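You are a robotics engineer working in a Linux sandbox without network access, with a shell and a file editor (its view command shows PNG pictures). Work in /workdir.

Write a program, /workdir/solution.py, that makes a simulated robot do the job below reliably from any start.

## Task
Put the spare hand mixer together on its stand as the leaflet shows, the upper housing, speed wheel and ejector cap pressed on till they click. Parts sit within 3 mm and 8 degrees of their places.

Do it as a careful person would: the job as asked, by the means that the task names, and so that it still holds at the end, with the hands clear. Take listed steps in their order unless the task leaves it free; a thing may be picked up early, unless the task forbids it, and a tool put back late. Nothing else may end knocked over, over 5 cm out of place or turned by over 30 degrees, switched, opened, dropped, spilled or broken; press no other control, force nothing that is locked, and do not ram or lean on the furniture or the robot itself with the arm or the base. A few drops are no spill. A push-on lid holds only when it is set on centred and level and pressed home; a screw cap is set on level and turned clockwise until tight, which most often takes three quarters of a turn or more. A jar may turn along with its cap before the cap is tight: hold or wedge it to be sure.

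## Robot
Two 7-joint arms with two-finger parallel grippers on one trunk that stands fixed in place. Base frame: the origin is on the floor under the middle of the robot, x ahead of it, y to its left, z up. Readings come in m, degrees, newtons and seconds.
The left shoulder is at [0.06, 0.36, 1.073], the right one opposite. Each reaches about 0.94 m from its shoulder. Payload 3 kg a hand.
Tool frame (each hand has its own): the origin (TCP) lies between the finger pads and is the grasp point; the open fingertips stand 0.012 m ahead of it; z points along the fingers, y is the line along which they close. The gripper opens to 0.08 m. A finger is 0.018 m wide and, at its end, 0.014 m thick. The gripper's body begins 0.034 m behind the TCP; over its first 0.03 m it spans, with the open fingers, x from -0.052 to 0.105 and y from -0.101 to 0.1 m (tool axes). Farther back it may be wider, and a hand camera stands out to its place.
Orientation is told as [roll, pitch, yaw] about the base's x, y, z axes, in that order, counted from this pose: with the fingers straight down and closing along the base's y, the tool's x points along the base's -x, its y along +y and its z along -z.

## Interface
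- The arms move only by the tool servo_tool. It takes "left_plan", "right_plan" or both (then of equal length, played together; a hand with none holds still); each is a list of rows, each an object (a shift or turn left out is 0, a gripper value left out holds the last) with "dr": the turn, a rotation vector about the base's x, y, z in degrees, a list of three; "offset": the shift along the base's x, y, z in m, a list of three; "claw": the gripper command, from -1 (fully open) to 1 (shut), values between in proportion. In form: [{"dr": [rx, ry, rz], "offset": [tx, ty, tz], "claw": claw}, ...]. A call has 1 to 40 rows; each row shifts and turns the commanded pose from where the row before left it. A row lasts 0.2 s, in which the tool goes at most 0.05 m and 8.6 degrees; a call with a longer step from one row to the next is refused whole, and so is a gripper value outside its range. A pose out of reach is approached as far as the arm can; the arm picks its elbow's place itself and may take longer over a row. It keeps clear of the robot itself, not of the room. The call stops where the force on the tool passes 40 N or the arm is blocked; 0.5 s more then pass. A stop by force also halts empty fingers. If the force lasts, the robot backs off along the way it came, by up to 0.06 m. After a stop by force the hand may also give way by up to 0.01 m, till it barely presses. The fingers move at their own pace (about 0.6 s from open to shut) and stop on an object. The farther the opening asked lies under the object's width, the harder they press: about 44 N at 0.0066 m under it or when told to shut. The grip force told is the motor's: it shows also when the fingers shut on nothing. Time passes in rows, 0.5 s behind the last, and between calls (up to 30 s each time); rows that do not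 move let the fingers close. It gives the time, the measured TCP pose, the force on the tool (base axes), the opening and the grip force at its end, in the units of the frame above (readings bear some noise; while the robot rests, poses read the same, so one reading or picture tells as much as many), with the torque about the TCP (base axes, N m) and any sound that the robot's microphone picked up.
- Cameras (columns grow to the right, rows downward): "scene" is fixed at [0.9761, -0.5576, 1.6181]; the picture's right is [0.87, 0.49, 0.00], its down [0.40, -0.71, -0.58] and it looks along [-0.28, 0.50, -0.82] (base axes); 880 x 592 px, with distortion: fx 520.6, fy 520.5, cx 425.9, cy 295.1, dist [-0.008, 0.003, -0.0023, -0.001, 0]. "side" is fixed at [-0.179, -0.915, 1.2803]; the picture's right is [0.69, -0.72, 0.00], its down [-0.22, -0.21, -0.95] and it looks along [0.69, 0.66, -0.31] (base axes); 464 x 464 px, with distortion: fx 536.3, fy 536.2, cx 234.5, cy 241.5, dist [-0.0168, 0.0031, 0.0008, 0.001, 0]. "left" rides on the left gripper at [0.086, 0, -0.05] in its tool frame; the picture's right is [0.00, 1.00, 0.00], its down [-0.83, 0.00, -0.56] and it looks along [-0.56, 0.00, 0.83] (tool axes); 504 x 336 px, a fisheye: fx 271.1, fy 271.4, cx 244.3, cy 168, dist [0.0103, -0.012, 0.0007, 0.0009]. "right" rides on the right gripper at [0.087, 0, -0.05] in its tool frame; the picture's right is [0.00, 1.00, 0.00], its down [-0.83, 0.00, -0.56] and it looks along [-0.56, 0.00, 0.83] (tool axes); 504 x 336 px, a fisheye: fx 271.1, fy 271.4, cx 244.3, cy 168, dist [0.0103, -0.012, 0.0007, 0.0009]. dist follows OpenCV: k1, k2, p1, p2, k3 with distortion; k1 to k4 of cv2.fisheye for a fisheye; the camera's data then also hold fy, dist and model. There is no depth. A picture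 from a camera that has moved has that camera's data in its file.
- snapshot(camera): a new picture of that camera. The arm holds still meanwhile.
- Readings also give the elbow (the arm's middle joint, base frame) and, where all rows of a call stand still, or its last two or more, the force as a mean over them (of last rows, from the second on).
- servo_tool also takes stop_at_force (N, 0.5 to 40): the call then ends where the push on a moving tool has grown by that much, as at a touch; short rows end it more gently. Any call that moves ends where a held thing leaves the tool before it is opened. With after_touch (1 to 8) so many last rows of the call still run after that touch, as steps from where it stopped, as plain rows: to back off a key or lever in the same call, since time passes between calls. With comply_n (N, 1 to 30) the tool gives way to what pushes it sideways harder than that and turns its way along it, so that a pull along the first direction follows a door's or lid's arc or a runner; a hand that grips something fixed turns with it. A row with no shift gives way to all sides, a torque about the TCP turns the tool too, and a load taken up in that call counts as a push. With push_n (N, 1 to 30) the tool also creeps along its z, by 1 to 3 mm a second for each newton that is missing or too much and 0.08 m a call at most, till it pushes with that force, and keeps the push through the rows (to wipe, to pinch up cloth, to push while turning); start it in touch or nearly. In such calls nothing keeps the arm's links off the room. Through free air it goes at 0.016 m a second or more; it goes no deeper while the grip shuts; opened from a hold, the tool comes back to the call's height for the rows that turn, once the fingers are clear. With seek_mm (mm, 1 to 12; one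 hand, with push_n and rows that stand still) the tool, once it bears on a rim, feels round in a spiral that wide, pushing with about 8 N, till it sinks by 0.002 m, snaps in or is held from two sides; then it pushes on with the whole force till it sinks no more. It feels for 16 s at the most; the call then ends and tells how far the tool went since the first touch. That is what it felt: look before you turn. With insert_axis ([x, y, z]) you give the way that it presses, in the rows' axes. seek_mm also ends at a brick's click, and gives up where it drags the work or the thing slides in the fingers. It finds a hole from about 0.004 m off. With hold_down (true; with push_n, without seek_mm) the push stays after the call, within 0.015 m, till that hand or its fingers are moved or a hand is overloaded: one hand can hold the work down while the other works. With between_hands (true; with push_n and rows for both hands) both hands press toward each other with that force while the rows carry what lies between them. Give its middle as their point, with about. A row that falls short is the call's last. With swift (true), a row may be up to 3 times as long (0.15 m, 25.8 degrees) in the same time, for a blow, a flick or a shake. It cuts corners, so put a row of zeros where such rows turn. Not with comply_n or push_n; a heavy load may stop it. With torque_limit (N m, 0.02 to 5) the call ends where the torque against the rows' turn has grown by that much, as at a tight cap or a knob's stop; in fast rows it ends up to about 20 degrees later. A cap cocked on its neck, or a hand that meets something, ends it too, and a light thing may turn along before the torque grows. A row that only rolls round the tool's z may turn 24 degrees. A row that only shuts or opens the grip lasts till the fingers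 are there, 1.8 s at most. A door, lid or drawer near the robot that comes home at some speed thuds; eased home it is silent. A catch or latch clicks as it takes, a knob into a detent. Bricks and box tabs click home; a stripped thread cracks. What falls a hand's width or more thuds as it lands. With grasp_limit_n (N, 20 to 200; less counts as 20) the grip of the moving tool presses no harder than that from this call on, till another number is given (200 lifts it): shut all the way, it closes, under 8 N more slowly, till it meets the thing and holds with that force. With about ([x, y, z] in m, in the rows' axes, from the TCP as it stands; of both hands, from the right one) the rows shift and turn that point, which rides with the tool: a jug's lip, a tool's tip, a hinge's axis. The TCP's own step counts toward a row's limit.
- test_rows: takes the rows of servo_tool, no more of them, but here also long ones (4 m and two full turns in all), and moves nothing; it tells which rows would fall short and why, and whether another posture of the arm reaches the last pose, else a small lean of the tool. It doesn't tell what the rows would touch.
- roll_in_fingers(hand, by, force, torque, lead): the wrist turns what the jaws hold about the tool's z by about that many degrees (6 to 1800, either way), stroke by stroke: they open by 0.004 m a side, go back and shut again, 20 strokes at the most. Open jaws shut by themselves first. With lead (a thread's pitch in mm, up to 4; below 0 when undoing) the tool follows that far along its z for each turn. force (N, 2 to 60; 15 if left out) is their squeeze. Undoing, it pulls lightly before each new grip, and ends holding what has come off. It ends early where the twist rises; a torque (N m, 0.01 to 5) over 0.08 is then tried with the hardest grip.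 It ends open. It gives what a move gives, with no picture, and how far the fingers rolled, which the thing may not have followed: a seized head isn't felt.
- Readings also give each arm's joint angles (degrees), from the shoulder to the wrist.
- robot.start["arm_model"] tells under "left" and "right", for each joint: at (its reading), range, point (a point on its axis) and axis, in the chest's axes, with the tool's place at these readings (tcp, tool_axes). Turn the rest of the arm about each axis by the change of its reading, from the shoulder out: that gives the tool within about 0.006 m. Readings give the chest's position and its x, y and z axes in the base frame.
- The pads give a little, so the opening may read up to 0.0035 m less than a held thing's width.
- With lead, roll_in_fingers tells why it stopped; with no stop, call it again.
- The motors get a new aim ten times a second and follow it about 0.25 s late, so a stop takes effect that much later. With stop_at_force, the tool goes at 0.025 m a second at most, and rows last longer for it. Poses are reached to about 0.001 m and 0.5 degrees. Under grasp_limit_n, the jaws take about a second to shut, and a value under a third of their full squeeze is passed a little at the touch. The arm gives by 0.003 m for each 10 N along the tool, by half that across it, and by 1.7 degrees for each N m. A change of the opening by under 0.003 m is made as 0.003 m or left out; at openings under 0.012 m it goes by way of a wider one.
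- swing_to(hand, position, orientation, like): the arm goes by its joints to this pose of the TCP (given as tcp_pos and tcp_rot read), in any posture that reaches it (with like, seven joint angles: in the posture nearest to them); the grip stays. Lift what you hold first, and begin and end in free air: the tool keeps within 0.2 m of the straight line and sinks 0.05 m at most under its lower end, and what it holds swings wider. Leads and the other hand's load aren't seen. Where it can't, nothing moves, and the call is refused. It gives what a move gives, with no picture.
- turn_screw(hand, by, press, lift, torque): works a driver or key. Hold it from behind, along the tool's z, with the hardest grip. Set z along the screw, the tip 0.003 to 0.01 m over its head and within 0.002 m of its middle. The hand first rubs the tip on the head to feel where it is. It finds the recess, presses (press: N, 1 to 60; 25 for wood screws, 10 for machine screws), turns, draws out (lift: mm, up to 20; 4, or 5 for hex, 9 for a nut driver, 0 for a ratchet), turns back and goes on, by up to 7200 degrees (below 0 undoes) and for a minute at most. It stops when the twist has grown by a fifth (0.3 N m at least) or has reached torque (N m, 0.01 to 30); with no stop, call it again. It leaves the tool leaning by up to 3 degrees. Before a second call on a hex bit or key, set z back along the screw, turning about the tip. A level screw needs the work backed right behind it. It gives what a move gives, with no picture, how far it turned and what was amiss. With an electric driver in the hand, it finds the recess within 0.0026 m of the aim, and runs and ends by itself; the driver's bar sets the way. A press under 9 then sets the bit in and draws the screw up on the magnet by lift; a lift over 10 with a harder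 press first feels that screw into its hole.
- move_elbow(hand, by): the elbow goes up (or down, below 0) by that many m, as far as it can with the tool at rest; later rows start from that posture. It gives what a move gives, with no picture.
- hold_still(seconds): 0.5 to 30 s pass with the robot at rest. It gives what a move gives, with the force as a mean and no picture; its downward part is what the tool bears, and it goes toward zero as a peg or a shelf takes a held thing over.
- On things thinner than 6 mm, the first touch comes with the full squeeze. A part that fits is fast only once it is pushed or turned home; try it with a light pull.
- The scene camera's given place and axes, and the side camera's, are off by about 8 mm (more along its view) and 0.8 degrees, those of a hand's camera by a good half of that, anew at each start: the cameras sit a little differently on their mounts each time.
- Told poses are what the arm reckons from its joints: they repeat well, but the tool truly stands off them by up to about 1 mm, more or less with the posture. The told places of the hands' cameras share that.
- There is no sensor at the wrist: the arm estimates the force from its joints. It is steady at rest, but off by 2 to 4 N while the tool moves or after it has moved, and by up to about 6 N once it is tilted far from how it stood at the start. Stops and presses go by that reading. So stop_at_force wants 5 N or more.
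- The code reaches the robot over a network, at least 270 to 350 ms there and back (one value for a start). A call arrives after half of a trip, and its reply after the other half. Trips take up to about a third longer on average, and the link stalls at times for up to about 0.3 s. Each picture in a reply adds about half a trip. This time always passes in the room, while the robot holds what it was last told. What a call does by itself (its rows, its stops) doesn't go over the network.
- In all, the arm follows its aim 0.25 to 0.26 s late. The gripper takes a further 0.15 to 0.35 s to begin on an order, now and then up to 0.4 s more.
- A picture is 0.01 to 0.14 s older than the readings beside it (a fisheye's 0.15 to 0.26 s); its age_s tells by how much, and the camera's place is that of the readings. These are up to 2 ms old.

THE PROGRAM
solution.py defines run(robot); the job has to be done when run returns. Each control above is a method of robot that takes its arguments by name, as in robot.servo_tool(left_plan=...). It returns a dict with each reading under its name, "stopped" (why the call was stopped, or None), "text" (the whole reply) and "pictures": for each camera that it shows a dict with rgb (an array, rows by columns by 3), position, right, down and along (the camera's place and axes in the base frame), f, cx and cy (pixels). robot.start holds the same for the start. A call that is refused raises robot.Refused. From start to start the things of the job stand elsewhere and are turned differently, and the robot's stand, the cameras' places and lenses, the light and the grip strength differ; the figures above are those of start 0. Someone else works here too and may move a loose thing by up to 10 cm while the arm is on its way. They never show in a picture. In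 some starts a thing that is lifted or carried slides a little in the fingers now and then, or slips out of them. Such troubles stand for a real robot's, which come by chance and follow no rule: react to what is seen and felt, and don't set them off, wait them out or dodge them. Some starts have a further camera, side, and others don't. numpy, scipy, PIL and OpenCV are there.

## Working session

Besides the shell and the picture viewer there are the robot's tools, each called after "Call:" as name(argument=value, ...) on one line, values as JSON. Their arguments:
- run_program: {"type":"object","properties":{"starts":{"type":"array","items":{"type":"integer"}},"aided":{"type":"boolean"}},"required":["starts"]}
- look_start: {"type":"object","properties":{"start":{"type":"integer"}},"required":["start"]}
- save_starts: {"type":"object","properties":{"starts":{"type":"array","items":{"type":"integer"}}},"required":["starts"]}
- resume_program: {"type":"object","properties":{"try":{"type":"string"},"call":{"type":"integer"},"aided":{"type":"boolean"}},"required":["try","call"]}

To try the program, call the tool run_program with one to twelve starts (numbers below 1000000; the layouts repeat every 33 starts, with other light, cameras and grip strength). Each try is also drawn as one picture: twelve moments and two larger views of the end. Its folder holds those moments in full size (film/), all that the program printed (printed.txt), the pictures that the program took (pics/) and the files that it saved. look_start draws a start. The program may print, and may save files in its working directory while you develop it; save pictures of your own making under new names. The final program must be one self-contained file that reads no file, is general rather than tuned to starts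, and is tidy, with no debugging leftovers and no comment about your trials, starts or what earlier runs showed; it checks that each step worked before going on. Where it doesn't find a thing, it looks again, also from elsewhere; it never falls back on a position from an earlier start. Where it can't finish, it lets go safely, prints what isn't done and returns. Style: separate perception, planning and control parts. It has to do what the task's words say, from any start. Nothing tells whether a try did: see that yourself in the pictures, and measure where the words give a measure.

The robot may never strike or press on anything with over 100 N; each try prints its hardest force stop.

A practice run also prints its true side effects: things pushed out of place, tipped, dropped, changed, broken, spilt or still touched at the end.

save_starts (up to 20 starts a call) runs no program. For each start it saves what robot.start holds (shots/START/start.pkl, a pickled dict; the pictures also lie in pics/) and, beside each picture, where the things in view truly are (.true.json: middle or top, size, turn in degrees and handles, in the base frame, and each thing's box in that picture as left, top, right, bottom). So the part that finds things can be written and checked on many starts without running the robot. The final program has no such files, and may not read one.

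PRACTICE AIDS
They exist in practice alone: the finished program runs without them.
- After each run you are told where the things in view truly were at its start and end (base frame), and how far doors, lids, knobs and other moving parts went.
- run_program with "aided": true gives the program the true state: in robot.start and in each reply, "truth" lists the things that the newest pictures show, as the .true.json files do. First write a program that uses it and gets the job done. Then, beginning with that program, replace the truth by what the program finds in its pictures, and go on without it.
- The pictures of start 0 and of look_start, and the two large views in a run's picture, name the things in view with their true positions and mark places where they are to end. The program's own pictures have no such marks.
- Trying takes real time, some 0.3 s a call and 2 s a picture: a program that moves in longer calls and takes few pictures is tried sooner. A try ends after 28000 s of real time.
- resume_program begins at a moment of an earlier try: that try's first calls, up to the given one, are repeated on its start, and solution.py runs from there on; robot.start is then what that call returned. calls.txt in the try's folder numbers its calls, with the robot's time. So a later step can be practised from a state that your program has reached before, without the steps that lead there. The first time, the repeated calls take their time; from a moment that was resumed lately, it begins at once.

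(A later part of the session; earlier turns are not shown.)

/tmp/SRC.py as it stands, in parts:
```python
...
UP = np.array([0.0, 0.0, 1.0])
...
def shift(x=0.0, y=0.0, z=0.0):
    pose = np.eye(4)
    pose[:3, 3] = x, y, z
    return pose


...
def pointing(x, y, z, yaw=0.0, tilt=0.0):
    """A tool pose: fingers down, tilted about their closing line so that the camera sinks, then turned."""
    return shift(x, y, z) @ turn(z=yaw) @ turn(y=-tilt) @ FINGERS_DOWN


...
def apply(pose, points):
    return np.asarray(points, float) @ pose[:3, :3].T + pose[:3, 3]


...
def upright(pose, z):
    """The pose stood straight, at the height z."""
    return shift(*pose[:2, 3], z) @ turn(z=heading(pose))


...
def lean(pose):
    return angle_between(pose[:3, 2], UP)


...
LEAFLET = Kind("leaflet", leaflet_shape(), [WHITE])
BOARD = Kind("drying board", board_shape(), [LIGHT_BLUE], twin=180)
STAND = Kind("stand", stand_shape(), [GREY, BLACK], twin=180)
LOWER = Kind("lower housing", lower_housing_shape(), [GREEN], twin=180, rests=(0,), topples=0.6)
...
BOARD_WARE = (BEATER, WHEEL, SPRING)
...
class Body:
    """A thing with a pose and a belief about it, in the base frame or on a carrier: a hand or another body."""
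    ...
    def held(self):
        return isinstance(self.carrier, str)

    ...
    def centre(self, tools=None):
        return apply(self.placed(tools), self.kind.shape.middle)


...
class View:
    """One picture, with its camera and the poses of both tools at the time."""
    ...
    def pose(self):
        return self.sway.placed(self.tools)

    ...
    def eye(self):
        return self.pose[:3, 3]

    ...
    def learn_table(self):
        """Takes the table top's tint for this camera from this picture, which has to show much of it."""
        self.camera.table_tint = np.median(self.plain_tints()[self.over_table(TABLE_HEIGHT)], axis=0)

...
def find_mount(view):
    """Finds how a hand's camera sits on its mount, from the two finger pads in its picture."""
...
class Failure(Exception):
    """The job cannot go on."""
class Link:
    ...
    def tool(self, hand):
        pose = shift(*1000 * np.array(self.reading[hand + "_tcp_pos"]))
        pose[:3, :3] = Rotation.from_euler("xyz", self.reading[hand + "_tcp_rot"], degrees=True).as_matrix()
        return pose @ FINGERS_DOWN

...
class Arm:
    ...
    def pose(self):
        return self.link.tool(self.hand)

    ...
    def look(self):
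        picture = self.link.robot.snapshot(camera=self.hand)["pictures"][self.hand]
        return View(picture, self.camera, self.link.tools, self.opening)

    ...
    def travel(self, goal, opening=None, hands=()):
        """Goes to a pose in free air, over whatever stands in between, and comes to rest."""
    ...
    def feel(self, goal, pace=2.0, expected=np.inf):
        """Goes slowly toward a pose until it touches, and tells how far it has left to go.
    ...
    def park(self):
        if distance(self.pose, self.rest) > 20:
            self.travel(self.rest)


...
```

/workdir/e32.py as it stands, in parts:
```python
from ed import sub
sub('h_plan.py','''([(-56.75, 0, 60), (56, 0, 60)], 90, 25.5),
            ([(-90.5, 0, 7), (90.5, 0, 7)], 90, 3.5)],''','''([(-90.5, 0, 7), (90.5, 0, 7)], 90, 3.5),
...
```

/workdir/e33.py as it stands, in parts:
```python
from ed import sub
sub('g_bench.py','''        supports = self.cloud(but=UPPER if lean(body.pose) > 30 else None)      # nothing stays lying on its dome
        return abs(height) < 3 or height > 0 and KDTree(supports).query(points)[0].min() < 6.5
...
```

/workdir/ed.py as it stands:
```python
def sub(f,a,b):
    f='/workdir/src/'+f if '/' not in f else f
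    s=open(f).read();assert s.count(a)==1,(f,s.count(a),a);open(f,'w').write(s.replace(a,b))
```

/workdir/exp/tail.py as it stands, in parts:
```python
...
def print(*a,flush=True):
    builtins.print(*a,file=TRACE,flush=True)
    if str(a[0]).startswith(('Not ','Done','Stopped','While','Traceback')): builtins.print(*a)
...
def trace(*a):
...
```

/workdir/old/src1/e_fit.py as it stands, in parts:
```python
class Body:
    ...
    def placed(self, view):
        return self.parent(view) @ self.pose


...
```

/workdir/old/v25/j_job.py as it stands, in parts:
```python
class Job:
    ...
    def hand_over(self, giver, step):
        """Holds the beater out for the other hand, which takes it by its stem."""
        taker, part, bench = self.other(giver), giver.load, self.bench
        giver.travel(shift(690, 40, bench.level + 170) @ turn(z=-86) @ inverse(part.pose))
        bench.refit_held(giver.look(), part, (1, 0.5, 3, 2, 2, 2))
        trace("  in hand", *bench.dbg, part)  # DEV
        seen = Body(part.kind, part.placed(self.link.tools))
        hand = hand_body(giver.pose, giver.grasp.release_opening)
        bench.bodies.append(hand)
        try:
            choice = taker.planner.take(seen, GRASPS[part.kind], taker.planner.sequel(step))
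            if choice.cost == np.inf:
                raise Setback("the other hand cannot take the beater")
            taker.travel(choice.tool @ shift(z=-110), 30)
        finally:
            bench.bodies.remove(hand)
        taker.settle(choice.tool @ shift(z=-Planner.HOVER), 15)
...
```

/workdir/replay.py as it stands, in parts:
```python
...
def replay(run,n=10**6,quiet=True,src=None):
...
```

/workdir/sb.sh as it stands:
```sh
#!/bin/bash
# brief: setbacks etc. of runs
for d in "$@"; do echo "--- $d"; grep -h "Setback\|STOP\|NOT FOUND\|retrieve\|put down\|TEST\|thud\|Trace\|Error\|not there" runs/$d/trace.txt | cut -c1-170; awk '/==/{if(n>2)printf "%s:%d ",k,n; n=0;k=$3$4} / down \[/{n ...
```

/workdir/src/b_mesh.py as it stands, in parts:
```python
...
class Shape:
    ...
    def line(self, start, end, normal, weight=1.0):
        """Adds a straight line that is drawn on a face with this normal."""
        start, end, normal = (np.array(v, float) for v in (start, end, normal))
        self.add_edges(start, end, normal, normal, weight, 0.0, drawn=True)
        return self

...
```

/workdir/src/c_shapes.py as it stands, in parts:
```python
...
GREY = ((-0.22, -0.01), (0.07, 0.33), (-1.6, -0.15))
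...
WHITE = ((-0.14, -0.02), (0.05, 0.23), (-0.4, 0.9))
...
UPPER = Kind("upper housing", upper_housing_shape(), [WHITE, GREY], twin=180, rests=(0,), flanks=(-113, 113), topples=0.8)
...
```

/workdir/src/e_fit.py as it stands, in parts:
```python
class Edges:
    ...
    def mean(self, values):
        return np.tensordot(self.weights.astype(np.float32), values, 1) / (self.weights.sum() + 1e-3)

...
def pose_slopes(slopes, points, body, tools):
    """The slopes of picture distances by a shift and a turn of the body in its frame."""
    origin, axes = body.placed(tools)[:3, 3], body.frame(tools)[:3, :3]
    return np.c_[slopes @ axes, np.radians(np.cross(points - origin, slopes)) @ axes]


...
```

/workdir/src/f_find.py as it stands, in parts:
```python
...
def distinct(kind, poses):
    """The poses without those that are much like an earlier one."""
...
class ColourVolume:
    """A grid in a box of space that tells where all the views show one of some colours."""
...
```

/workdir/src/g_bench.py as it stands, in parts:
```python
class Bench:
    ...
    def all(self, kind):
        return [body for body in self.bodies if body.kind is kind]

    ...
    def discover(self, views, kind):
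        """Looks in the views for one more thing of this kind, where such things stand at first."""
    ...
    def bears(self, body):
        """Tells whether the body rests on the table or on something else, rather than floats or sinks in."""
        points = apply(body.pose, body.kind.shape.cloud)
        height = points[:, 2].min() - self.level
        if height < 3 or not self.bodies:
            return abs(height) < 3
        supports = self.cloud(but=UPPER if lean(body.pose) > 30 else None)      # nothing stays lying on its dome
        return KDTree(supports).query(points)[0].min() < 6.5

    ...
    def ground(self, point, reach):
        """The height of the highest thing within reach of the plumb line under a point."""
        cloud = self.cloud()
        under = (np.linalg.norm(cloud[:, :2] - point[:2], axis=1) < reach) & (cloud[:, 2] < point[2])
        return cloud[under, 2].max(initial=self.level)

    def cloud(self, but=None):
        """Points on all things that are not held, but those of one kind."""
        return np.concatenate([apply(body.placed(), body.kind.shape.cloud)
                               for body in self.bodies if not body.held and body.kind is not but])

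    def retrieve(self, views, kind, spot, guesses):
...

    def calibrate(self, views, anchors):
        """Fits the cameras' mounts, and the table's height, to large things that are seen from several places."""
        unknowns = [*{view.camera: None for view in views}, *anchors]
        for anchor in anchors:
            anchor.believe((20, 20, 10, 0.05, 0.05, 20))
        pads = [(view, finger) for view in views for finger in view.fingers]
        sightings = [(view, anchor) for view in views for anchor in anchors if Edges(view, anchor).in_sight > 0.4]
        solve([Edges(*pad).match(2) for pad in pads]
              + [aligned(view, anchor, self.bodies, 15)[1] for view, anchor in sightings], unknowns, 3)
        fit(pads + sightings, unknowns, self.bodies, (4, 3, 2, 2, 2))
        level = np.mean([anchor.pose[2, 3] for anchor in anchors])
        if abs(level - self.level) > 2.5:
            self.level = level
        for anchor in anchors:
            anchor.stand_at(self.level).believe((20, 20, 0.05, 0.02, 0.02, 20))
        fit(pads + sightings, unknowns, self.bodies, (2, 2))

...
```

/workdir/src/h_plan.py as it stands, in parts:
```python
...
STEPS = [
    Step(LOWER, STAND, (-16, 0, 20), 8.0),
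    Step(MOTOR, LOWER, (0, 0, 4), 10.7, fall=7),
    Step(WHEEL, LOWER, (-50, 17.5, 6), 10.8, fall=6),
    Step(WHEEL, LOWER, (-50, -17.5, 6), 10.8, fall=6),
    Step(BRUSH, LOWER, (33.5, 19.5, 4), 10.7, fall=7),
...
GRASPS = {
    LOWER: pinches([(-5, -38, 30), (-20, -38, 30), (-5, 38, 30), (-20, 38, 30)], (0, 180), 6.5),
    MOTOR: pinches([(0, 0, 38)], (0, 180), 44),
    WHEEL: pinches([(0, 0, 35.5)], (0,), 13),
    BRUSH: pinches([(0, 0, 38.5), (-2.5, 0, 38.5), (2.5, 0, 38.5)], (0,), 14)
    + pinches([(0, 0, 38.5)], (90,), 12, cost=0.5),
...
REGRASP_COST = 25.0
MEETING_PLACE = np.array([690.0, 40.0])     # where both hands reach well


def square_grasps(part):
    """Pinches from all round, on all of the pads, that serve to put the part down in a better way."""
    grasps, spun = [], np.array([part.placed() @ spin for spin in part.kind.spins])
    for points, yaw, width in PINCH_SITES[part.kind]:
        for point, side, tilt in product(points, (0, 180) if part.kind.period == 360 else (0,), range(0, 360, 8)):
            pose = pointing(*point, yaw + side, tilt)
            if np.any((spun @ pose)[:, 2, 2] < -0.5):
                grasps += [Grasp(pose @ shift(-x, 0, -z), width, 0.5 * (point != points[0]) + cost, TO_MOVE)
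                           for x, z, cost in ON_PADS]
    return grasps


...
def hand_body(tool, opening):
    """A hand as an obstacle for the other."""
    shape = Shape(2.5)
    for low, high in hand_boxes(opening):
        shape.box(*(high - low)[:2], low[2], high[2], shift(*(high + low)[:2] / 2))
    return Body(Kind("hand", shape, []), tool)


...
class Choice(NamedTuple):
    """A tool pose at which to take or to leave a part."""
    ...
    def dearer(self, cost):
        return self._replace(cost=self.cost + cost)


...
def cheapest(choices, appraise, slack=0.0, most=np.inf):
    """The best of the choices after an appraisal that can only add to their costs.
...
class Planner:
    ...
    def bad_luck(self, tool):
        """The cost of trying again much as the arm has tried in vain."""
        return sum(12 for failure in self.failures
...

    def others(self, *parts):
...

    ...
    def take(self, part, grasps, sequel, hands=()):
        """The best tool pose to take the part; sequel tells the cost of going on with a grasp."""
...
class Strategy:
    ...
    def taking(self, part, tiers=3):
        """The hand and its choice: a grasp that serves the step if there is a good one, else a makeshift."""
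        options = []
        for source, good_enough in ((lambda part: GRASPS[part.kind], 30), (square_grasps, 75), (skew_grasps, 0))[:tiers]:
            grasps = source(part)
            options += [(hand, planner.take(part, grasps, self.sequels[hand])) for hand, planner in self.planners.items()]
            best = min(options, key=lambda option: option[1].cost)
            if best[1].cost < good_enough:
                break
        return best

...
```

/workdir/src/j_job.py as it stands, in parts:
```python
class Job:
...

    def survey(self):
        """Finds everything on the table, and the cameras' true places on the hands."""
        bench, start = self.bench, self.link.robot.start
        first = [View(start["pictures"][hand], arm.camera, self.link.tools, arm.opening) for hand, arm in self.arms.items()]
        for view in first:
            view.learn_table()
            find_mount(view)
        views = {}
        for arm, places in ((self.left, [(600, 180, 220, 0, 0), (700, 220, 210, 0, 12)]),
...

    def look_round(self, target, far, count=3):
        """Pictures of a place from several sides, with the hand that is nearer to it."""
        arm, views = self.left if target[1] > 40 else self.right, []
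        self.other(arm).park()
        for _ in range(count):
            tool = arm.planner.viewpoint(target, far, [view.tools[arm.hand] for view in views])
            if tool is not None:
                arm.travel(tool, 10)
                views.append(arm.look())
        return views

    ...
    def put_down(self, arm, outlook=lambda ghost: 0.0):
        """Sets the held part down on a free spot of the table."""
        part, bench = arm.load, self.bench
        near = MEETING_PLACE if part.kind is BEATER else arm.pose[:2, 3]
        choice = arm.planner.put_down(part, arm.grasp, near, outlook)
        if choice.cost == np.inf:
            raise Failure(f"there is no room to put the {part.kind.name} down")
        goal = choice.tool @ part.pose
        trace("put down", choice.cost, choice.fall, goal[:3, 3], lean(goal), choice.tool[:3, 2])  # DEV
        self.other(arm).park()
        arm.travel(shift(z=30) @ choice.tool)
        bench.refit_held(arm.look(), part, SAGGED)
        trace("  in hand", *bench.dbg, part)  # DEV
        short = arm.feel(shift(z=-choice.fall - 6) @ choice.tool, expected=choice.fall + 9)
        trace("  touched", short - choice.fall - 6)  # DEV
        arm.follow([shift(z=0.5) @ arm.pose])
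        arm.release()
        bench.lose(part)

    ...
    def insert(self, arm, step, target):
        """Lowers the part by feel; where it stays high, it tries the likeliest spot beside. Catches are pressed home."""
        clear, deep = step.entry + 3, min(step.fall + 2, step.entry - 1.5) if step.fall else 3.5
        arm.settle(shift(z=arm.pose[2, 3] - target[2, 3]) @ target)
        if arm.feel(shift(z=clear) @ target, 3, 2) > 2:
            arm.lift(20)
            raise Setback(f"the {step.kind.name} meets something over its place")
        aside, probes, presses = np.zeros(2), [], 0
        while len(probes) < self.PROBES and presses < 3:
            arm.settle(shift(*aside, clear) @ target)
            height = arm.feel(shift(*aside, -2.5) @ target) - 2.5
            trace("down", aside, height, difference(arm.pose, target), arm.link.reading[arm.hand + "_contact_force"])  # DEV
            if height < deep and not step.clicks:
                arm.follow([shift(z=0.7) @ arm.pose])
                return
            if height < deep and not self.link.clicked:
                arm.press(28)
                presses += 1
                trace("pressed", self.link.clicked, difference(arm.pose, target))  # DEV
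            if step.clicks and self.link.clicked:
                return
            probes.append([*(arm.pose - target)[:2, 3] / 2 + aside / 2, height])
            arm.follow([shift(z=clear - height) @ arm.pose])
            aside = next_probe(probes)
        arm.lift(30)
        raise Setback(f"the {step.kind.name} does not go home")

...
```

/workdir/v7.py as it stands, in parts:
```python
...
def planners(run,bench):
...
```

```bash
cd /workdir; ./sb.sh 030_start365 030_start366; cat src/a_geometry.py src/d_view.py src/e_fit.py
```

```text
--- 030_start365
    TEST DROP upper housing call 1 row 9 of 23
    [42] STOP (test) the held thing left the tool
Setback: the upper housing has slipped out.
[55] retrieve [ 810.4 -337.6  788. ] 0.74 err[ 1.  -0.9  0.4] yaw0 lean0/0

--- 030_start366
[40] put down 6.11 0.00 [ 670. -530.  740.] 0.00 [-0.1 -0.1 -1. ]
    TEST DROP upper housing call 1 row 10 of 38
    [41] STOP (test) the held thing left the tool
Setback: the upper housing has slipped out.
[55] retrieve [ 862.1 -373.7  788. ] 0.78 err[1.7 0.7 0.4] yaw-0 lean0/0

"""Assembles the spare hand mixer on its stand, in the order of the leaflet.

Lengths are in mm and angles in degrees; poses are 4 x 4 matrices in the robot's base frame.
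The file has five parts: geometry, part models, perception, planning and control.
"""
from functools import cached_property
from itertools import product
from operator import itemgetter
from typing import NamedTuple

import cv2
import numpy as np
from numpy.lib.stride_tricks import sliding_window_view
from scipy import ndimage
from scipy.spatial import KDTree
from scipy.spatial.transform import Rotation

# ======================================================================================
# Geometry
# ======================================================================================

UP = np.array([0.0, 0.0, 1.0])
FINGERS_DOWN = np.diag([-1.0, 1.0, -1.0, 1.0])
worth = itemgetter(0)


def shift(x=0.0, y=0.0, z=0.0):
    pose = np.eye(4)
    pose[:3, 3] = x, y, z
    return pose


def turn(x=0.0, y=0.0, z=0.0):
    """The pose of a rotation vector."""
    pose = np.eye(4)
    pose[:3, :3] = Rotation.from_rotvec([x, y, z], degrees=True).as_matrix()
    return pose


def pointing(x, y, z, yaw=0.0, tilt=0.0):
    """A tool pose: fingers down, tilted about their closing line so that the camera sinks, then turned."""
    return shift(x, y, z) @ turn(z=yaw) @ turn(y=-tilt) @ FINGERS_DOWN


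def inverse(pose):
    result = np.eye(4)
    result[:3, :3] = pose[:3, :3].T
    result[:3, 3] = -pose[:3, :3].T @ pose[:3, 3]
    return result


def apply(pose, points):
    return np.asarray(points, float) @ pose[:3, :3].T + pose[:3, 3]


def unit(vectors):
    vectors = np.asarray(vectors, float)
    return vectors / np.maximum(np.linalg.norm(vectors, axis=-1, keepdims=True), 1e-12)


def wrap(angle, period=360.0):
    return (angle + period / 2) % period - period / 2


def rotation_vector(matrix):
    return Rotation.from_matrix(matrix[:3, :3]).as_rotvec(degrees=True)


def heading(pose):
    return np.degrees(np.arctan2(pose[1, 0], pose[0, 0]))


def upright(pose, z):
    """The pose stood straight, at the height z."""
    return shift(*pose[:2, 3], z) @ turn(z=heading(pose))


def angle_between(a, b):
    return np.degrees(np.arccos(np.clip(unit(a) @ unit(b), -1, 1)))


def lean(pose):
    return angle_between(pose[:3, 2], UP)


def distance(a, b):
    return np.linalg.norm(a[:3, 3] - b[:3, 3])


def nudged(pose, step):
    """The pose shifted by step[:3] and turned about its origin by step[3:], in the parent's axes."""
    result = turn(*step[3:]) @ pose
    result[:3, 3] = pose[:3, 3] + step[:3]
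    return result


def difference(pose, reference):
    """The step that nudges the reference onto the pose."""
    return np.r_[pose[:3, 3] - reference[:3, 3], rotation_vector(pose[:3, :3] @ reference[:3, :3].T)]


class Body:
    """A thing with a pose and a belief about it, in the base frame or on a carrier: a hand or another body."""

    def __init__(self, kind, pose, carrier=None, spread=RESTING):
        self.kind, self.pose, self.carrier = kind, pose, carrier
        self.height = None      # of its origin in its frame, if it is known to stand upright there
        self.strayed = False    # whether it had to be searched for
        self.believe(spread)

    def stand_at(self, height):
        self.height = height
        self.pose = self.resting_pose()
        return self

    def resting_pose(self):
        return self.pose if self.height is None else upright(self.pose, self.height)

    def believe(self, spread):
        self.prior, self.spread = self.pose, np.array(spread, float)
        return self

    @property
    def held(self):
        return isinstance(self.carrier, str)

    def frame(self, tools=None):
        if isinstance(self.carrier, Body):
            return self.carrier.placed(tools)
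        return np.eye(4) if self.carrier is None else tools[self.carrier]

    def placed(self, tools=None):
        return self.frame(tools) @ self.pose

    def centre(self, tools=None):
        return apply(self.placed(tools), self.kind.shape.middle)


# ======================================================================================
# Perception
# ======================================================================================

GAMMA = 1.6
MARGIN = 64     # the widest search in a picture, in pixels
SWAY = (0.4, 0.4, 0.1, 0.01, 0.01, 0.01)


def camera_pose(picture):
    pose = shift(*1000 * np.array(picture["position"]))
    pose[:3, :3] = Rotation.from_matrix(np.array([picture[k] for k in ("right", "down", "along")]).T).as_matrix()
    return pose


def sample(image, pixels):
    """The image's values at a two-dimensional array of pixels."""
    pixels = pixels.astype(np.float32)
    return cv2.remap(image, pixels[..., 0], pixels[..., 1], cv2.INTER_LINEAR, borderMode=cv2.BORDER_REPLICATE)


class Camera(Body):
    """A camera's place on its hand or in the room, and the tint that the table top has in its pictures."""

    def __init__(self, picture, hand=None, tool=np.eye(4)):
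        self.told = inverse(tool) @ camera_pose(picture)
        self.table_tint = None
        super().__init__(None, self.told, hand, (5, 5, 5, 0.5, 0.5, 0.5))


class View:
    """One picture, with its camera and the poses of both tools at the time."""

    def __init__(self, picture, camera, tools, opening=None):
        self.camera, self.tools = camera, dict(tools)
        self.sway = Body(None, np.eye(4), camera, SWAY)     # how the arm was off for this picture
        self.size = np.array(picture["rgb"].shape[1::-1])
        self.focal = np.array([picture["f"], picture.get("fy", picture["f"])])
        self.centre = np.array([picture["cx"], picture["cy"]])
        self.fisheye = picture.get("model") == "fisheye"
        self.dist = np.array(picture.get("dist", [0.0] * 5), float)
        rgb = picture["rgb"].astype(np.float32)
        self.smooth = cv2.GaussianBlur(rgb, (0, 0), 0.7)
        self.light = cv2.GaussianBlur((rgb / 255) ** GAMMA, (0, 0), 0.7)
        self.grain = max(0.8, float(np.percentile(np.linalg.norm(np.diff(self.smooth, axis=1), axis=2), 35)))
        self.fingers, self.masks = [], {}
        if camera.carrier:
            self.tools[camera.carrier] = camera_pose(picture) @ inverse(camera.told)
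            self.fingers = [Body(FINGER, turn(z=a) @ shift(y=opening / 2), camera.carrier) for a in (0, 180)]

    @property
    def pose(self):
        return self.sway.placed(self.tools)

    @property
    def eye(self):
        return self.pose[:3, 3]

    def project(self, points):
        local = apply(inverse(self.pose), points)
        flat, depth, k = local[..., :2], local[..., 2:], self.dist
        if self.fisheye:
            radius = np.maximum(np.linalg.norm(flat, axis=-1, keepdims=True), 1e-9)
            angle = np.minimum(np.arctan2(radius, depth), 1.5)
            flat = flat / radius * angle * np.polyval([k[3], k[2], k[1], k[0], 1], angle ** 2)
        else:
            flat = np.clip(flat / np.maximum(depth, 1.0), -2, 2)
            square = np.sum(flat ** 2, axis=-1, keepdims=True)
            cross = 2 * flat[..., :1] * flat[..., 1:]
            flat = (flat * np.polyval([k[4], k[1], k[0], 1], square)
                    + cross * k[[2, 3]] + (square + 2 * flat ** 2) * k[[3, 2]])
        return flat * self.focal + self.centre

    def rays(self, pixels):
        flat, k = (np.asarray(pixels, float) - self.centre) / self.focal, self.dist
        if self.fisheye:
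            bent = np.maximum(np.linalg.norm(flat, axis=-1, keepdims=True), 1e-9)
            angle = bent
            for _ in range(3):
                angle = bent / np.polyval([k[3], k[2], k[1], k[0], 1], angle ** 2)
            local = np.concatenate([flat / bent * np.sin(angle), np.cos(angle)], axis=-1)
        else:
            flat = flat / np.polyval([k[4], k[1], k[0], 1], np.sum(flat ** 2, axis=-1, keepdims=True))
            local = unit(np.concatenate([flat, np.ones_like(flat[..., :1])], axis=-1))
        return local @ self.pose[:3, :3].T

    def on_level(self, pixels, z):
        """Where the rays through these pixels meet the height z."""
        rays = self.rays(pixels)
        return self.eye + rays * (z - self.eye[2]) / np.minimum(rays[..., 2:], -1e-3)

    def shows(self, pixels, border=3):
        inside = np.all((pixels >= border) & (pixels <= self.size - 1 - border), axis=-1)
        return inside & (np.linalg.norm((pixels - self.centre) / self.focal, axis=-1) < 1.0)

    def scale(self, point):
        """Pixels for each mm at this point."""
        return self.focal[0] / np.linalg.norm(point - self.eye)

    def over_table(self, z):
        """The pixels whose rays meet the height z over the work area."""
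        pixels = np.dstack(np.meshgrid(*map(np.arange, self.size)))
        points = self.on_level(pixels, z)[..., :2]
        return np.all((points > WORK_AREA[0]) & (points < WORK_AREA[1]), axis=2) & self.shows(pixels)

    def covered(self, bodies):
        """The pixels that these bodies take up."""
        mask = np.zeros(self.size[::-1], np.uint8)
        for body in bodies:
            pose = body.placed(self.tools)
            for solid in body.kind.shape.solids:
                cv2.fillConvexPoly(mask, cv2.convexHull(self.project(apply(pose, solid)).round().astype(np.int32)), 1)
        return mask

    @cached_property
    def ridges(self):
        """For each of eight directions, how surely each pixel lies on an edge across that direction."""
        dx, dy = (cv2.Sobel(self.smooth, cv2.CV_32F, *order) / (8 * self.grain) for order in ((1, 0), (0, 1)))
        xx, xy, yy = (np.sum(a * b, axis=2) for a, b in ((dx, dx), (dx, dy), (dy, dy)))
        maps = []
        for angle in np.arange(8) * np.pi / 8:
            c, s = float(np.cos(angle)), float(np.sin(angle))
            square = np.maximum(c * c * xx + 2 * c * s * xy + s * s * yy, 0)
            crest = np.maximum(np.sqrt(square) - cv2.GaussianBlur(np.sqrt(square), (0, 0), 2.5), 0)
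            value = crest ** 2 / (crest ** 2 + 2) * (square / (xx + yy + 1e-6)) ** 3
            maps.append(np.pad(cv2.GaussianBlur(value, (0, 0), 0.8), MARGIN))
        return np.array(maps)

    def plain_tints(self):
        red, green, blue = np.moveaxis(np.log(self.smooth + 4), 2, 0)
        return np.dstack([red - green, blue - green, np.log(self.smooth.mean(axis=2) + 4)])

    def learn_table(self):
        """Takes the table top's tint for this camera from this picture, which has to show much of it."""
        self.camera.table_tint = np.median(self.plain_tints()[self.over_table(TABLE_HEIGHT)], axis=0)

    @cached_property
    def tints(self):
        """Each pixel's colour against that of the table top, which cancels the light and the camera's cast."""
        tints, table = self.plain_tints(), self.camera.table_tint.copy()
        bare = np.all(np.abs(tints[..., :2] - table[:2]) < 0.03, axis=2)
        if bare.mean() > 0.03:
            table[2] = np.median(tints[bare, 2])
        return tints - table

    def coloured(self, colours):
        """The pixels that have one of these colours."""
        key = tuple(colours)
        if key not in self.masks:
            ranges = [cv2.inRange(self.tints, *np.array(colour).T) for colour in colours]
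            self.masks[key] = (np.max(ranges, axis=0) > 0).astype(np.float32)
        return self.masks[key]


class Edges:
    """The edges of a body that a view shows, and where the picture has them."""

    def __init__(self, view, body, others=(), most=3000):
        self.view, self.body = view, body
        pose, shape = body.placed(view.tools), body.kind.shape
        facing = shape.edges_seen_from(apply(inverse(pose), view.eye))
        points, tangents, weights, outward = (values[::len(values) // most + 1] for values in facing)
        keep = ~shape.hides(apply(inverse(pose), view.eye), points)
        whole = weights[keep].sum()
        keep &= view.shows(view.project(apply(pose, points)))
        for blocker in (*others, *view.fingers):
            if blocker is not body:
                back = inverse(blocker.placed(view.tools))
                keep[keep] = ~blocker.kind.shape.hides(apply(back, view.eye), apply(back @ pose, points[keep]))
        self.points, self.in_sight = points[keep], weights[keep].sum() / (whole + 1e-9)
        world = apply(pose, self.points)
        self.pixels = view.project(world)
        run = view.project(world + 0.5 * tangents[keep] @ pose[:3, :3].T) - self.pixels
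        self.weights = weights[keep] * np.minimum(1, np.linalg.norm(run, axis=1) * shape.spacing / 1.5)
        self.along = unit(run)
        self.across = self.along[:, ::-1] * [1, -1]
        out = view.project(world + 0.5 * outward[keep] @ pose[:3, :3].T) - self.pixels
        self.inward = -self.across * np.sign(np.sum(out * self.across, axis=1, keepdims=True))
        self.found, self.trust = np.zeros(len(world)), np.zeros(len(world))

    def mean(self, values):
        return np.tensordot(self.weights.astype(np.float32), values, 1) / (self.weights.sum() + 1e-3)

    def strengths(self, offsets):
        """How sharply the colour changes across each edge point, at these offsets in pixels."""
        ends = np.r_[offsets - 0.25, offsets[-1] + 0.25]
        line = self.pixels[:, None] + ends[None, :, None] * self.across[:, None]
        profile = sum(sample(self.view.light, line + k * self.along[:, None]) for k in (-1.2, 0, 1.2)) / 3
        gain = 255 / GAMMA * (profile.mean(axis=1, keepdims=True) + 0.005) ** (1 / GAMMA - 1)
        return np.linalg.norm(np.diff(profile, axis=1) * gain, axis=2) * 2 / self.view.grain

    def match(self, reach):
        """Picks the likeliest picture edge within reach pixels of each point."""
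        if len(self.points):
            offsets = np.arange(-np.ceil(reach) - 0.5, np.ceil(reach) + 0.75, 0.5)
            strength = self.strengths(offsets)
            before, middle, after = strength[:, :-2], strength[:, 1:-1], strength[:, 2:]
            crest = (middle >= before) & (middle > after)
            value = crest * middle ** 2 / (middle ** 2 + 25) * middle ** 0.25
            best = np.argmax(value * np.exp(-(offsets[1:-1] / reach) ** 2), axis=1)
            a, b, c, crest = (v[np.arange(len(best)), best] for v in (before, middle, after, crest))
            self.found = offsets[1:-1][best] + 0.25 * crest * (a - c) / np.minimum(a - 2 * b + c, -1e-6)
            self.trust = crest * b ** 2 / (b ** 2 + 25)
        return self

    def assume(self, pixel_shift):
        self.found, self.trust = self.across @ pixel_shift, np.ones(len(self.points))
        return self

    def scores(self, reach, by_colour=True):
        """The evidence for the edges, and for the body's colour inside them, under each shift of the picture."""
        def windows(image, pixels, *layer):
            column, row = (np.round(pixels).astype(int) + MARGIN - reach).T
            return sliding_window_view(image, (2 * reach + 1,) * 2, axis=(-2, -1))[(*layer, row, column)]

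        direction = np.round(np.arctan2(self.across[:, 1], self.across[:, 0]) / np.pi * 8).astype(int) % 8
        scores = self.mean(windows(self.view.ridges, self.pixels, direction))
        if by_colour:
            mask = np.pad(self.view.coloured(self.body.kind.colours), MARGIN)
            inside, outside = (self.mean(windows(mask, self.pixels + k * self.inward)) for k in (2, -2))
            scores = scores + 0.4 * inside - 0.2 * outside
        return scores

    def misses(self):
        """The distances in pixels to the matched edges, the points, and the distances' slopes by them."""
        world = apply(self.body.placed(self.view.tools), self.points)
        moved = self.view.project(world + np.r_[np.zeros((1, 3)), 0.1 * np.eye(3)][:, None])
        offset = np.sum((moved - self.pixels) * self.across, axis=2)
        return offset[0] - self.found, world, (offset[1:] - offset[0]).T / 0.1

    def support(self):
        """The share of the edges that the picture confirms; many edges of one direction count for less."""
        self.match(2)
        weights = self.weights / np.sqrt(np.abs(self.across @ self.across.T) ** 16 @ self.weights + 1e-6)
        return float(weights @ (self.trust * np.exp(-(self.found / 1.2) ** 2)) / (weights.sum() + 1e-3))

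    def likeness(self):
        """From 0 to 1: how well the picture shows this body here, by its edges and its colours."""
        colours, rim = self.body.kind.colours, self.inward.any(axis=1)
        if self.weights.sum() < 5 or not rim.any():
            return 0.0
        if STEEL in colours:
            return self.support()
        inside, outside = (sample(self.view.coloured(colours), (self.pixels + k * self.inward)[None])[0]
                           for k in (2, -4))
        within = self.view.covered([self.body])
        beyond = rim & (sample(within, (self.pixels - 4 * self.inward)[None])[0] == 0)
        spill = outside[beyond].mean() if beyond.any() else 0.0
        return float(self.support() * min(1.0, self.mean(inside) / 0.6) * min(1.0, 1.3 - spill))


def pose_slopes(slopes, points, body, tools):
    """The slopes of picture distances by a shift and a turn of the body in its frame."""
    origin, axes = body.placed(tools)[:3, 3], body.frame(tools)[:3, :3]
    return np.c_[slopes @ axes, np.radians(np.cross(points - origin, slopes)) @ axes]


def solve(matched, unknowns, tolerance=100.0):
    """Moves the unknown bodies and cameras so that the edges come to lie where they were found."""
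    slot = {unknown: slice(6 * i, 6 * i + 6) for i, unknown in enumerate(unknowns)}
    firmness = np.concatenate([unknown.spread ** -2 for unknown in unknowns])
    for _ in range(3):
        normal = np.diag(firmness)
        pull = firmness * np.concatenate([difference(u.prior, u.pose) for u in unknowns])
        for edges in matched:
            miss, world, slopes = edges.misses()
            jacobian = np.zeros((len(miss), len(pull)))
            for unknown, sign in ((edges.body, 1), (edges.body.carrier, 1), (edges.view.camera, -1), (edges.view.sway, -1)):
                if unknown in slot:
                    jacobian[:, slot[unknown]] = sign * pose_slopes(slopes, world, unknown, edges.view.tools)
            weight = edges.weights * edges.trust / (1 + (miss / tolerance) ** 2) ** 2
            normal += jacobian.T @ (jacobian * weight[:, None])
            pull -= jacobian.T @ (weight * miss)
        step = np.linalg.solve(normal, pull)
        for unknown in unknowns:
            unknown.pose = nudged(unknown.pose, step[slot[unknown]])


def fit(sightings, unknowns, others=(), reaches=(4, 3, 2, 2)):
    """Matches and solves the (view, body) sightings in turn, each time within fewer pixels."""
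    for reach in reaches:
        solve([Edges(view, body, others).match(reach) for view, body in sightings], unknowns, 0.35 * reach)


def peak(scores):
    """The shift at which a square of scores is highest, and that score."""
    row, column = np.unravel_index(np.argmax(scores), scores.shape)
    return np.array([column, row]) - len(scores) // 2, scores[row, column]
```

```bash
cd /workdir && cat > e34.py <<'EOF'
import re
from ed import sub
s=open('src/j_job.py').read()
a=s.index('    def survey(self):');b=s.index('    def look_round(')
s=s[:a]+'''    def overview(self, offset):
        """Pictures of the whole table for each hand, from the vantage points shifted by the offset."""
        views = {}
        for hand, places in VANTAGE_POINTS.items():
            arm, views[hand] = self.arms[hand], []
            for x, y, height, tilt in places:
                arm.travel(shift(*offset) @ pointing(x, y, self.bench.level + height, 0, tilt), opening=10)
                views[hand].append(arm.look())
            if arm is self.left:
                arm.park()
        return views

    def survey(self):
        """Finds everything on the table, and the cameras' true places on the hands."""
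        bench, pictures = self.bench, self.link.robot.start["pictures"]
        first = [View(pictures[hand], arm.camera, self.link.tools, arm.opening) for hand, arm in self.arms.items()]
        for view in first:
            view.learn_table()
            find_mount(view)
        for offset in ((0, 0, 0), (30, 50, 40), (30, -50, 40)):
            views = self.overview(offset)
            if bench.anchor(first + views["left"] + views["right"], {STAND: views["right"][1:], BOARD: views["left"]}):
                break
        else:
            raise Failure("the stand or the drying board is not to be seen")
        trace("level", bench.level, [arm.camera.pose[:3, 3] for arm in self.arms.values()])  # DEV
        bench.discover(views["right"], LEAFLET)
        trace("leaflet", bench.dbg)  # DEV
        for kind in sorted((step.kind for step in STEPS), key=lambda kind: -kind.shape.radius):
            near = bench.all(BOARD)[0].centre() if kind in BOARD_WARE else bench.all(STAND)[0].centre() - [100, 100, 0]
            if not bench.discover(views["left" if kind in (LOWER, *BOARD_WARE) else "right"], kind):
                trace("NOT FOUND", kind.name, bench.dbg)  # DEV
                if not bench.discover(self.look_round(near, 220, 2), kind):
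                    bench.missing.append(Body(kind, shift(*near)))

'''+s[b:]
open('src/j_job.py','w').write(s)
sub('g_bench.py','''    def calibrate(self, views, anchors):
''','''    def anchor(self, views, showing):
        """Finds the large things, each in the views that show it, and calibrates on them; tells whether it could."""
        for _ in range(2):
            self.bodies.clear()
            anchors = [self.discover(its_views, kind) for kind, its_views in showing.items()]
            if None in anchors:
                return False
            self.calibrate(views, anchors)
        return True

    def calibrate(self, views, anchors):
''')
sub('h_plan.py','''MEETING_PLACE = np.array([690.0, 40.0])     # where both hands reach well
''','''MEETING_PLACE = np.array([690.0, 40.0])     # where both hands reach well

# From where the hands' cameras overlook the table: x, y, the height over it and the tilt.
VANTAGE_POINTS = {"left": [(600, 180, 220, 0), (700, 220, 210, 12)],
                  "right": [(600, -380, 200, 5), (560, -120, 220, 12), (600, -230, 220, 0)]}
''')
EOF
python e34.py; cat > fin <<'EOF'
#!/bin/bash
cd /workdir; cat src/*.py | grep -v '# DEV$' > ${1:-solution.py}; python -m py_compile ${1:-solution.py}
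EOF
chmod +x fin; ./fin /tmp/final.py; wc /tmp/final.py; python -m pyflakes /tmp/final.py; python -m pycodestyle --version; awk 'length>120{print FILENAME":"FNR": "length}' src/*.py | wc -l;  grep -v '# DEV$' src/*.py | awk -F: '{l=length($0)-length($1)-1; if(l>120) print l": "$0}' | cut -c1-190; grep -n "trace(\|dbg\|DEV" /tmp/final.py
```

```text
  2320  14192 117591 /tmp/final.py
23
121: src/b_mesh.py:            u, v = (np.linspace(0, 1, int(np.linalg.norm(side) / self.spacing / 3) + 2)[1:-1] for side in (b - a, d - a))
122: src/c_shapes.py:UPPER = Kind("upper housing", upper_housing_shape(), [WHITE, GREY], twin=180, rests=(0,), flanks=(-113, 113), topples=0.8)
124: src/e_fit.py:            for unknown, sign in ((edges.body, 1), (edges.body.carrier, 1), (edges.view.camera, -1), (edges.view.sway, -1)):
123: src/f_find.py:    turns = [*(axis * angle for axis in np.eye(3)[:3 if kind.period else 2] for angle in (-90, -45, -20, 20, 45, 90, 180)),
122: src/f_find.py:            scores = ndimage.map_coordinates(values, cells.reshape(-1, 3).T, order=1).reshape(chains, 80, -1).mean(axis=2)
122: src/g_bench.py:        others = np.concatenate([apply(body.placed(), body.kind.shape.cloud) for body in self.bodies if body is not part])
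122: src/g_bench.py:        gaps = [tree.query(here + share * (there - here), distance_upper_bound=6)[0].min() for share in (0, 0.3, 0.65, 1)]
121: src/g_bench.py:        volume = ColourVolume(views, kind.colours, self.bodies, self.level, spot - reach, spot + reach, reach / 60 + 0.5)
124: src/g_bench.py:        poses, level, slack = distinct(kind, volume.poses(shape, spot)), self.ground(spot + 5 * UP, 6), 5 + shape.radius / 4
122: src/g_bench.py:        spots = [spot, *(patch for patch in volume.spots(0.4 * shape.radius)[:1] if np.linalg.norm(patch - spot) > slack)]
121: src/g_bench.py:        in_vain = sum(kind is body.kind and np.linalg.norm(centre - body.centre()) < near for kind, centre in self.finds)
129: src/h_plan.py:                between = cloud[(np.abs(cloud[:, 0]) < 9) & (np.abs(cloud[:, 2] - 3) < 9) & (np.abs(cloud[:, 1]) < width + 8), 1]
122: src/h_plan.py:    for rest in {sign * rest for rest in kind.rests for sign in (-1, 1)} | set(kind.flanks if abs(line[0]) > 0.9 else ()):
122: src/h_plan.py:        return [choice.dearer(strain + self.bad_luck(choice.tool)) for choice, strain, free in zip(choices, strains, room)
127: src/h_plan.py:                    choices.append(Choice(REGRASP_COST + grasp.cost + 4 * (1 + tool[2, 2]) + 8 * abs(tool[2, 1]), tool, grasp))
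122: src/h_plan.py:        return cheapest([choice._replace(fall=fall).dearer(0.5 * fall) for choice in leavings for fall in falls], crowded)
121: src/h_plan.py:        for source, good_enough in ((lambda part: GRASPS[part.kind], 30), (square_grasps, 75), (skew_grasps, 0))[:tiers]:
122: src/h_plan.py:            options += [(hand, planner.take(part, grasps, self.sequels[hand])) for hand, planner in self.planners.items()]
121: src/j_job.py:        seen, hands = Body(part.kind, part.placed(self.link.tools)), [hand_body(giver.pose, giver.grasp.release_opening)]
121: src/j_job.py:        """Lowers the part by feel; where it stays high, it tries the likeliest spot beside. Catches are pressed home."""
python3.13: No module named pyflakes
python3.13: No module named pycodestyle
```

```bash
cd /workdir && cat > e35.py <<'EOF'
from ed import sub
sub('b_mesh.py','''            u, v = (np.linspace(0, 1, int(np.linalg.norm(side) / self.spacing / 3) + 2)[1:-1] for side in (b - a, d - a))
''','''            u, v = (np.linspace(0, 1, int(np.linalg.norm(side) / self.spacing / 3) + 2)[1:-1]
                    for side in (b - a, d - a))
''')
sub('c_shapes.py','''[WHITE, GREY], twin=180, rests=(0,), flanks=(-113, 113), topples=0.8)''','''[WHITE, GREY], twin=180, rests=(0,), flanks=(-113, 113),
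             topples=0.8)''')
sub('e_fit.py','''            for unknown, sign in ((edges.body, 1), (edges.body.carrier, 1), (edges.view.camera, -1), (edges.view.sway, -1)):
                if unknown in slot:
                    jacobian[:, slot[unknown]] = sign * pose_slopes(slopes, world, unknown, edges.view.tools)
''','''            body, view = edges.body, edges.view
            for unknown, sign in ((body, 1), (body.carrier, 1), (view.camera, -1), (view.sway, -1)):
                if unknown in slot:
                    jacobian[:, slot[unknown]] = sign * pose_slopes(slopes, world, unknown, view.tools)
''')
sub('f_find.py','''    turns = [*(axis * angle for axis in np.eye(3)[:3 if kind.period else 2] for angle in (-90, -45, -20, 20, 45, 90, 180)),
''','''    axes = np.eye(3)[:3 if kind.period else 2]
    turns = [*(axis * angle for axis in axes for angle in (-90, -45, -20, 20, 45, 90, 180)),
''')
sub('f_find.py','''            scores = ndimage.map_coordinates(values, cells.reshape(-1, 3).T, order=1).reshape(chains, 80, -1).mean(axis=2)
''','''            scores = ndimage.map_coordinates(values, np.moveaxis(cells, -1, 0), order=1).mean(axis=2)
''')
sub('g_bench.py','''        others = np.concatenate([apply(body.placed(), body.kind.shape.cloud) for body in self.bodies if body is not part])
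        tree = KDTree(others[others[:, 2] > here[:, 2].min() + 3])
        gaps = [tree.query(here + share * (there - here), distance_upper_bound=6)[0].min() for share in (0, 0.3, 0.65, 1)]
''','''        others = self.cloud(without=[part])
        tree = KDTree(others[others[:, 2] > here[:, 2].min() + 3])
        gaps = [tree.query(here + share * (there - here), distance_upper_bound=6)[0].min()
                for share in (0, 0.3, 0.65, 1)]
''')
sub('g_bench.py','''    def cloud(self, but=None):
        """Points on all things that are not held, but those of one kind."""
        return np.concatenate([apply(body.placed(), body.kind.shape.cloud)
                               for body in self.bodies if not body.held and body.kind is not but])
''','''    def cloud(self, without=()):
        """Points on all things that are not held."""
        return np.concatenate([apply(body.placed(), body.kind.shape.cloud)
                               for body in self.bodies if not body.held and body not in without])
''')
sub('g_bench.py','''self.cloud(but=UPPER if lean(body.pose) > 30 else None)      # nothing''','''self.cloud(self.all(UPPER) if lean(body.pose) > 30 else ())     # nothing''')
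sub('g_bench.py','''        volume = ColourVolume(views, kind.colours, self.bodies, self.level, spot - reach, spot + reach, reach / 60 + 0.5)
        poses, level, slack = distinct(kind, volume.poses(shape, spot)), self.ground(spot + 5 * UP, 6), 5 + shape.radius / 4
        spots = [spot, *(patch for patch in volume.spots(0.4 * shape.radius)[:1] if np.linalg.norm(patch - spot) > slack)]
''','''        cell, level, slack = reach / 60 + 0.5, self.ground(spot + 5 * UP, 6), 5 + shape.radius / 4
        volume = ColourVolume(views, kind.colours, self.bodies, self.level, spot - reach, spot + reach, cell)
        poses, patches = distinct(kind, volume.poses(shape, spot)), volume.spots(0.4 * shape.radius)
        spots = [spot, *(patch for patch in patches[:1] if np.linalg.norm(patch - spot) > slack)]
''')
sub('g_bench.py','''        in_vain = sum(kind is body.kind and np.linalg.norm(centre - body.centre()) < near for kind, centre in self.finds)
''','''        in_vain = sum(np.linalg.norm(centre - body.centre()) < near for kind, centre in self.finds if kind is body.kind)
''')
sub('h_plan.py','''                between = cloud[(np.abs(cloud[:, 0]) < 9) & (np.abs(cloud[:, 2] - 3) < 9) & (np.abs(cloud[:, 1]) < width + 8), 1]
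''','''                between = cloud[np.all(np.abs(cloud - [0, 0, 3]) < [9, width + 8, 9], axis=1), 1]
''')
sub('h_plan.py','''    for rest in {sign * rest for rest in kind.rests for sign in (-1, 1)} | set(kind.flanks if abs(line[0]) > 0.9 else ()):
''','''    flanks = kind.flanks if abs(line[0]) > 0.9 else ()
    for rest in {sign * rest for rest in kind.rests + flanks for sign in (-1, 1)}:
''')
sub('h_plan.py','''        return [choice.dearer(strain + self.bad_luck(choice.tool)) for choice, strain, free in zip(choices, strains, room)
                if strain < np.inf and free > 70]
''','''        return [choice.dearer(strain + self.bad_luck(choice.tool))
                for choice, strain, free in zip(choices, strains, room) if strain < np.inf and free > 70]
''')
sub('h_plan.py','''                    choices.append(Choice(REGRASP_COST + grasp.cost + 4 * (1 + tool[2, 2]) + 8 * abs(tool[2, 1]), tool, grasp))
''','''                    slant = 4 * (1 + tool[2, 2]) + 8 * abs(tool[2, 1])
                    choices.append(Choice(REGRASP_COST + grasp.cost + slant, tool, grasp))
''')
sub('h_plan.py','''        return cheapest([choice._replace(fall=fall).dearer(0.5 * fall) for choice in leavings for fall in falls], crowded)
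''','''        choices = [choice._replace(fall=fall).dearer(0.5 * fall) for choice in leavings for fall in falls]
        return cheapest(choices, crowded)
''')
sub('h_plan.py','''        options = []
        for source, good_enough in ((lambda part: GRASPS[part.kind], 30), (square_grasps, 75), (skew_grasps, 0))[:tiers]:
            grasps = source(part)
            options += [(hand, planner.take(part, grasps, self.sequels[hand])) for hand, planner in self.planners.items()]
''','''        options = []
        for source, good_enough in ((usual_grasps, 30), (square_grasps, 75), (skew_grasps, 0))[:tiers]:
            grasps = source(part)
            for hand, planner in self.planners.items():
                options.append((hand, planner.take(part, grasps, self.sequels[hand])))
''')
sub('h_plan.py','''def square_grasps(part):
''','''def usual_grasps(part):
    """The grasps that serve a part's step as it stands upright."""
    return GRASPS[part.kind]


def square_grasps(part):
''')
sub('j_job.py','''        seen, hands = Body(part.kind, part.placed(self.link.tools)), [hand_body(giver.pose, giver.grasp.release_opening)]
''','''        seen = Body(part.kind, part.placed(self.link.tools))
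        hands = [hand_body(giver.pose, giver.grasp.release_opening)]
''')
sub('j_job.py','''"""Lowers the part by feel; where it stays high, it tries the likeliest spot beside. Catches are pressed home."""''','''"""Lowers the part by feel, tries the likeliest spot beside where it stays high, and presses catches home."""''')
EOF
python e35.py; ./fin /tmp/final.py; awk 'length>120{print FNR": "length}' /tmp/final.py; cat > lint.py <<'EOF'
import ast,sys,re,builtins
src=open(sys.argv[1]).read();T=ast.parse(src)
words=re.findall(r'\w+',src)
from collections import Counter
C=Counter(words)
for n in ast.walk(T):
    if isinstance(n,(ast.FunctionDef,ast.ClassDef)) and C[n.name]<2 and not n.name.startswith('__'): print('unused def',n.name)
    if isinstance(n,ast.Name) and isinstance(n.ctx,ast.Store) and C[n.id]<2: print('unused',n.id,n.lineno)
    if isinstance(n,ast.Attribute) and isinstance(n.ctx,ast.Store) and C[n.attr]<2: print('unused attr',n.attr,n.lineno)
    if isinstance(n,ast.alias) and C[(n.asname or n.name)]<2: print('unused import',n.name)
G={n.id for x in T.body for n in ast.walk(x) if isinstance(x,ast.Assign) and isinstance(n,ast.Name) and isinstance(n.ctx,ast.Store)}|{x.name for x in T.body if isinstance(x,(ast.FunctionDef,ast.ClassDef))}|{a.asname or a.name for x in T.body if isinstance(x,(ast.Import,ast.ImportFrom)) for a in x.names}|set(dir(builtins))
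def funcs(b):
    for x in b:
        if isinstance(x,ast.FunctionDef): yield x
        elif isinstance(x,ast.ClassDef): yield from funcs(x.body)
for f in funcs(T.body):
    st={n.id for n in ast.walk(f) if isinstance(n,ast.Name) and isinstance(n.ctx,ast.Store)}|{a.arg for n in ast.walk(f) if isinstance(n,ast.arguments) for a in n.args+n.kwonlyargs+[v for v in(n.vararg,n.kwarg) if v]}|{n.name for n in ast.walk(f) if isinstance(n,(ast.FunctionDef,ast.ExceptHandler)) and n is not f and n.name}
    ld={n.id for n in ast.walk(f) if isinstance(n,ast.Name) and isinstance(n.ctx,ast.Load)}
    if st-ld-{'_','self'}: print(f.name,'unused local',st-ld-{'_','self'})
    if ld-st-G: print(f.name,'UNDEFINED',ld-st-G)
EOF
python lint.py /tmp/final.py; cat replay.py | head -50
```

```text
put_down unused local {'goal', 'short', 'ghost'}
"""replay a logged run offline with its own solution.py; returns (namespace, job) at call n"""
import pickle,sys,io,contextlib,os,numpy as np
class Stop(BaseException): pass
def log(run):
    f=open(f'/workdir/runs/{run}/log.pkl','rb');L=[]
    while True:
        try: L.append(pickle.load(f))
        except EOFError: return L
class Fake:
    class Refused(Exception): pass
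    def __init__(s,L,n): s.L=L;s.start=L[0][2];s.i=0;s.n=n
    def __getattr__(s,name):
        def call(**k):
            if s.i>=min(s.n,len(s.L)-1): raise Stop
            s.i+=1;assert s.L[s.i][0]==name,(s.i,name,s.L[s.i][0]);return s.L[s.i][2]
        return call
def replay(run,n=10**6,quiet=True,src=None):
    ns={'__name__':'sol'};src=src or f'/workdir/runs/{run}/solution.py';exec(compile(open(src).read(),src,'exec'),ns)
    jobs=[];init=ns['Job'].__init__
    def hook(s,*a): jobs.append(s);init(s,*a)
    ns['Job'].clear_away=lambda s:None
    ns['Job'].__init__=hook;cwd=os.getcwd();os.chdir('/tmp')
    ns['open']=lambda name,mode='r':open('/dev/null' if 'w' in mode else name,mode)
    try:
        with contextlib.redirect_stdout(io.StringIO() if quiet else sys.stdout): f=Fake(log(run),n);f.number=int(run.split('start')[1]);ns['run'](f)
    except Stop: pass
    except Exception as e: print('replay ended by',repr(e))
    os.chdir(cwd);return ns,jobs[0]
def export(ns,job):
    B=job.bench.bodies;B=[b for b in B if b.kind.name!='hand']
    st=dict(level=job.bench.level,reading=dict(job.link.reading),start={k:v for k,v in job.link.robot.start.items()},
      bodies=[(b.kind.name,b.pose,B.index(b.carrier) if b.carrier in B else b.carrier,b.height,b.strayed) if b.carrier in B or not hasattr(b.carrier,'pose') else (b.kind.name,b.placed(),None,None,False) for b in B],seated={ns['STEPS'].index(k):B.index(b) for k,b in job.seated.items()},missing=[(b.kind.name,b.pose) for b in job.bench.missing],
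      arms=[dict(told=a.camera.told,pose=a.camera.pose,tint=a.camera.table_tint,load=B.index(a.load) if a.load else None,grasp=tuple(a.grasp) if a.grasp else None) for a in job.arms.values()])
    return st
if __name__=='__main__':
    run,n=sys.argv[1],int(sys.argv[2]);ns,job=replay(run,n);os.makedirs('/workdir/states',exist_ok=True)
    pickle.dump(export(ns,job),open(f'/workdir/states/{run}_{n}.pkl','wb'));print('saved',len(job.seated),[a.load and a.load.kind.name for a in job.arms.values()])
```

```bash
cd /workdir && export OMP_NUM_THREADS=1 OPENBLAS_NUM_THREADS=1; cat > e36.py <<'EOF'
from ed import sub
sub('j_job.py','''        goal = choice.tool @ part.pose
        trace("put down",''','''        goal = choice.tool @ part.pose  # DEV
        trace("put down",''')
sub('j_job.py','''        short = arm.feel(shift(z=-choice.fall - 6) @ choice.tool, expected=choice.fall + 9)
        trace("  touched", short - choice.fall - 6)  # DEV
''','''        arm.feel(shift(z=-choice.fall - 6) @ choice.tool, expected=choice.fall + 9)
        trace("  touched", (arm.pose - choice.tool)[2, 3])  # DEV
''')
EOF
python e36.py; ./fin /tmp/final.py; python lint.py /tmp/final.py; time python - <<'EOF'
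import replay
ns,job=replay.replay('030_start365',src='/tmp/final.py',quiet=False,n=60)
print(job.link.robot.i,[s.kind.name for s in job.seated],len(job.bench.bodies))
EOF
cp -r src old/v30; ./fin
```

```text
put_down unused local {'ghost'}
Stopped: (34, 'servo_tool', 'snapshot').
Not done: motor, worm wheel, worm wheel, brush holder, brush holder, speed switch, ejector yoke, ejector spring, upper housing, ejector cap, speed wheel, beater, beater.
34 ['lower housing'] 17
real	1m1.835s
user	0m56.658s
sys	0m0.740s
```

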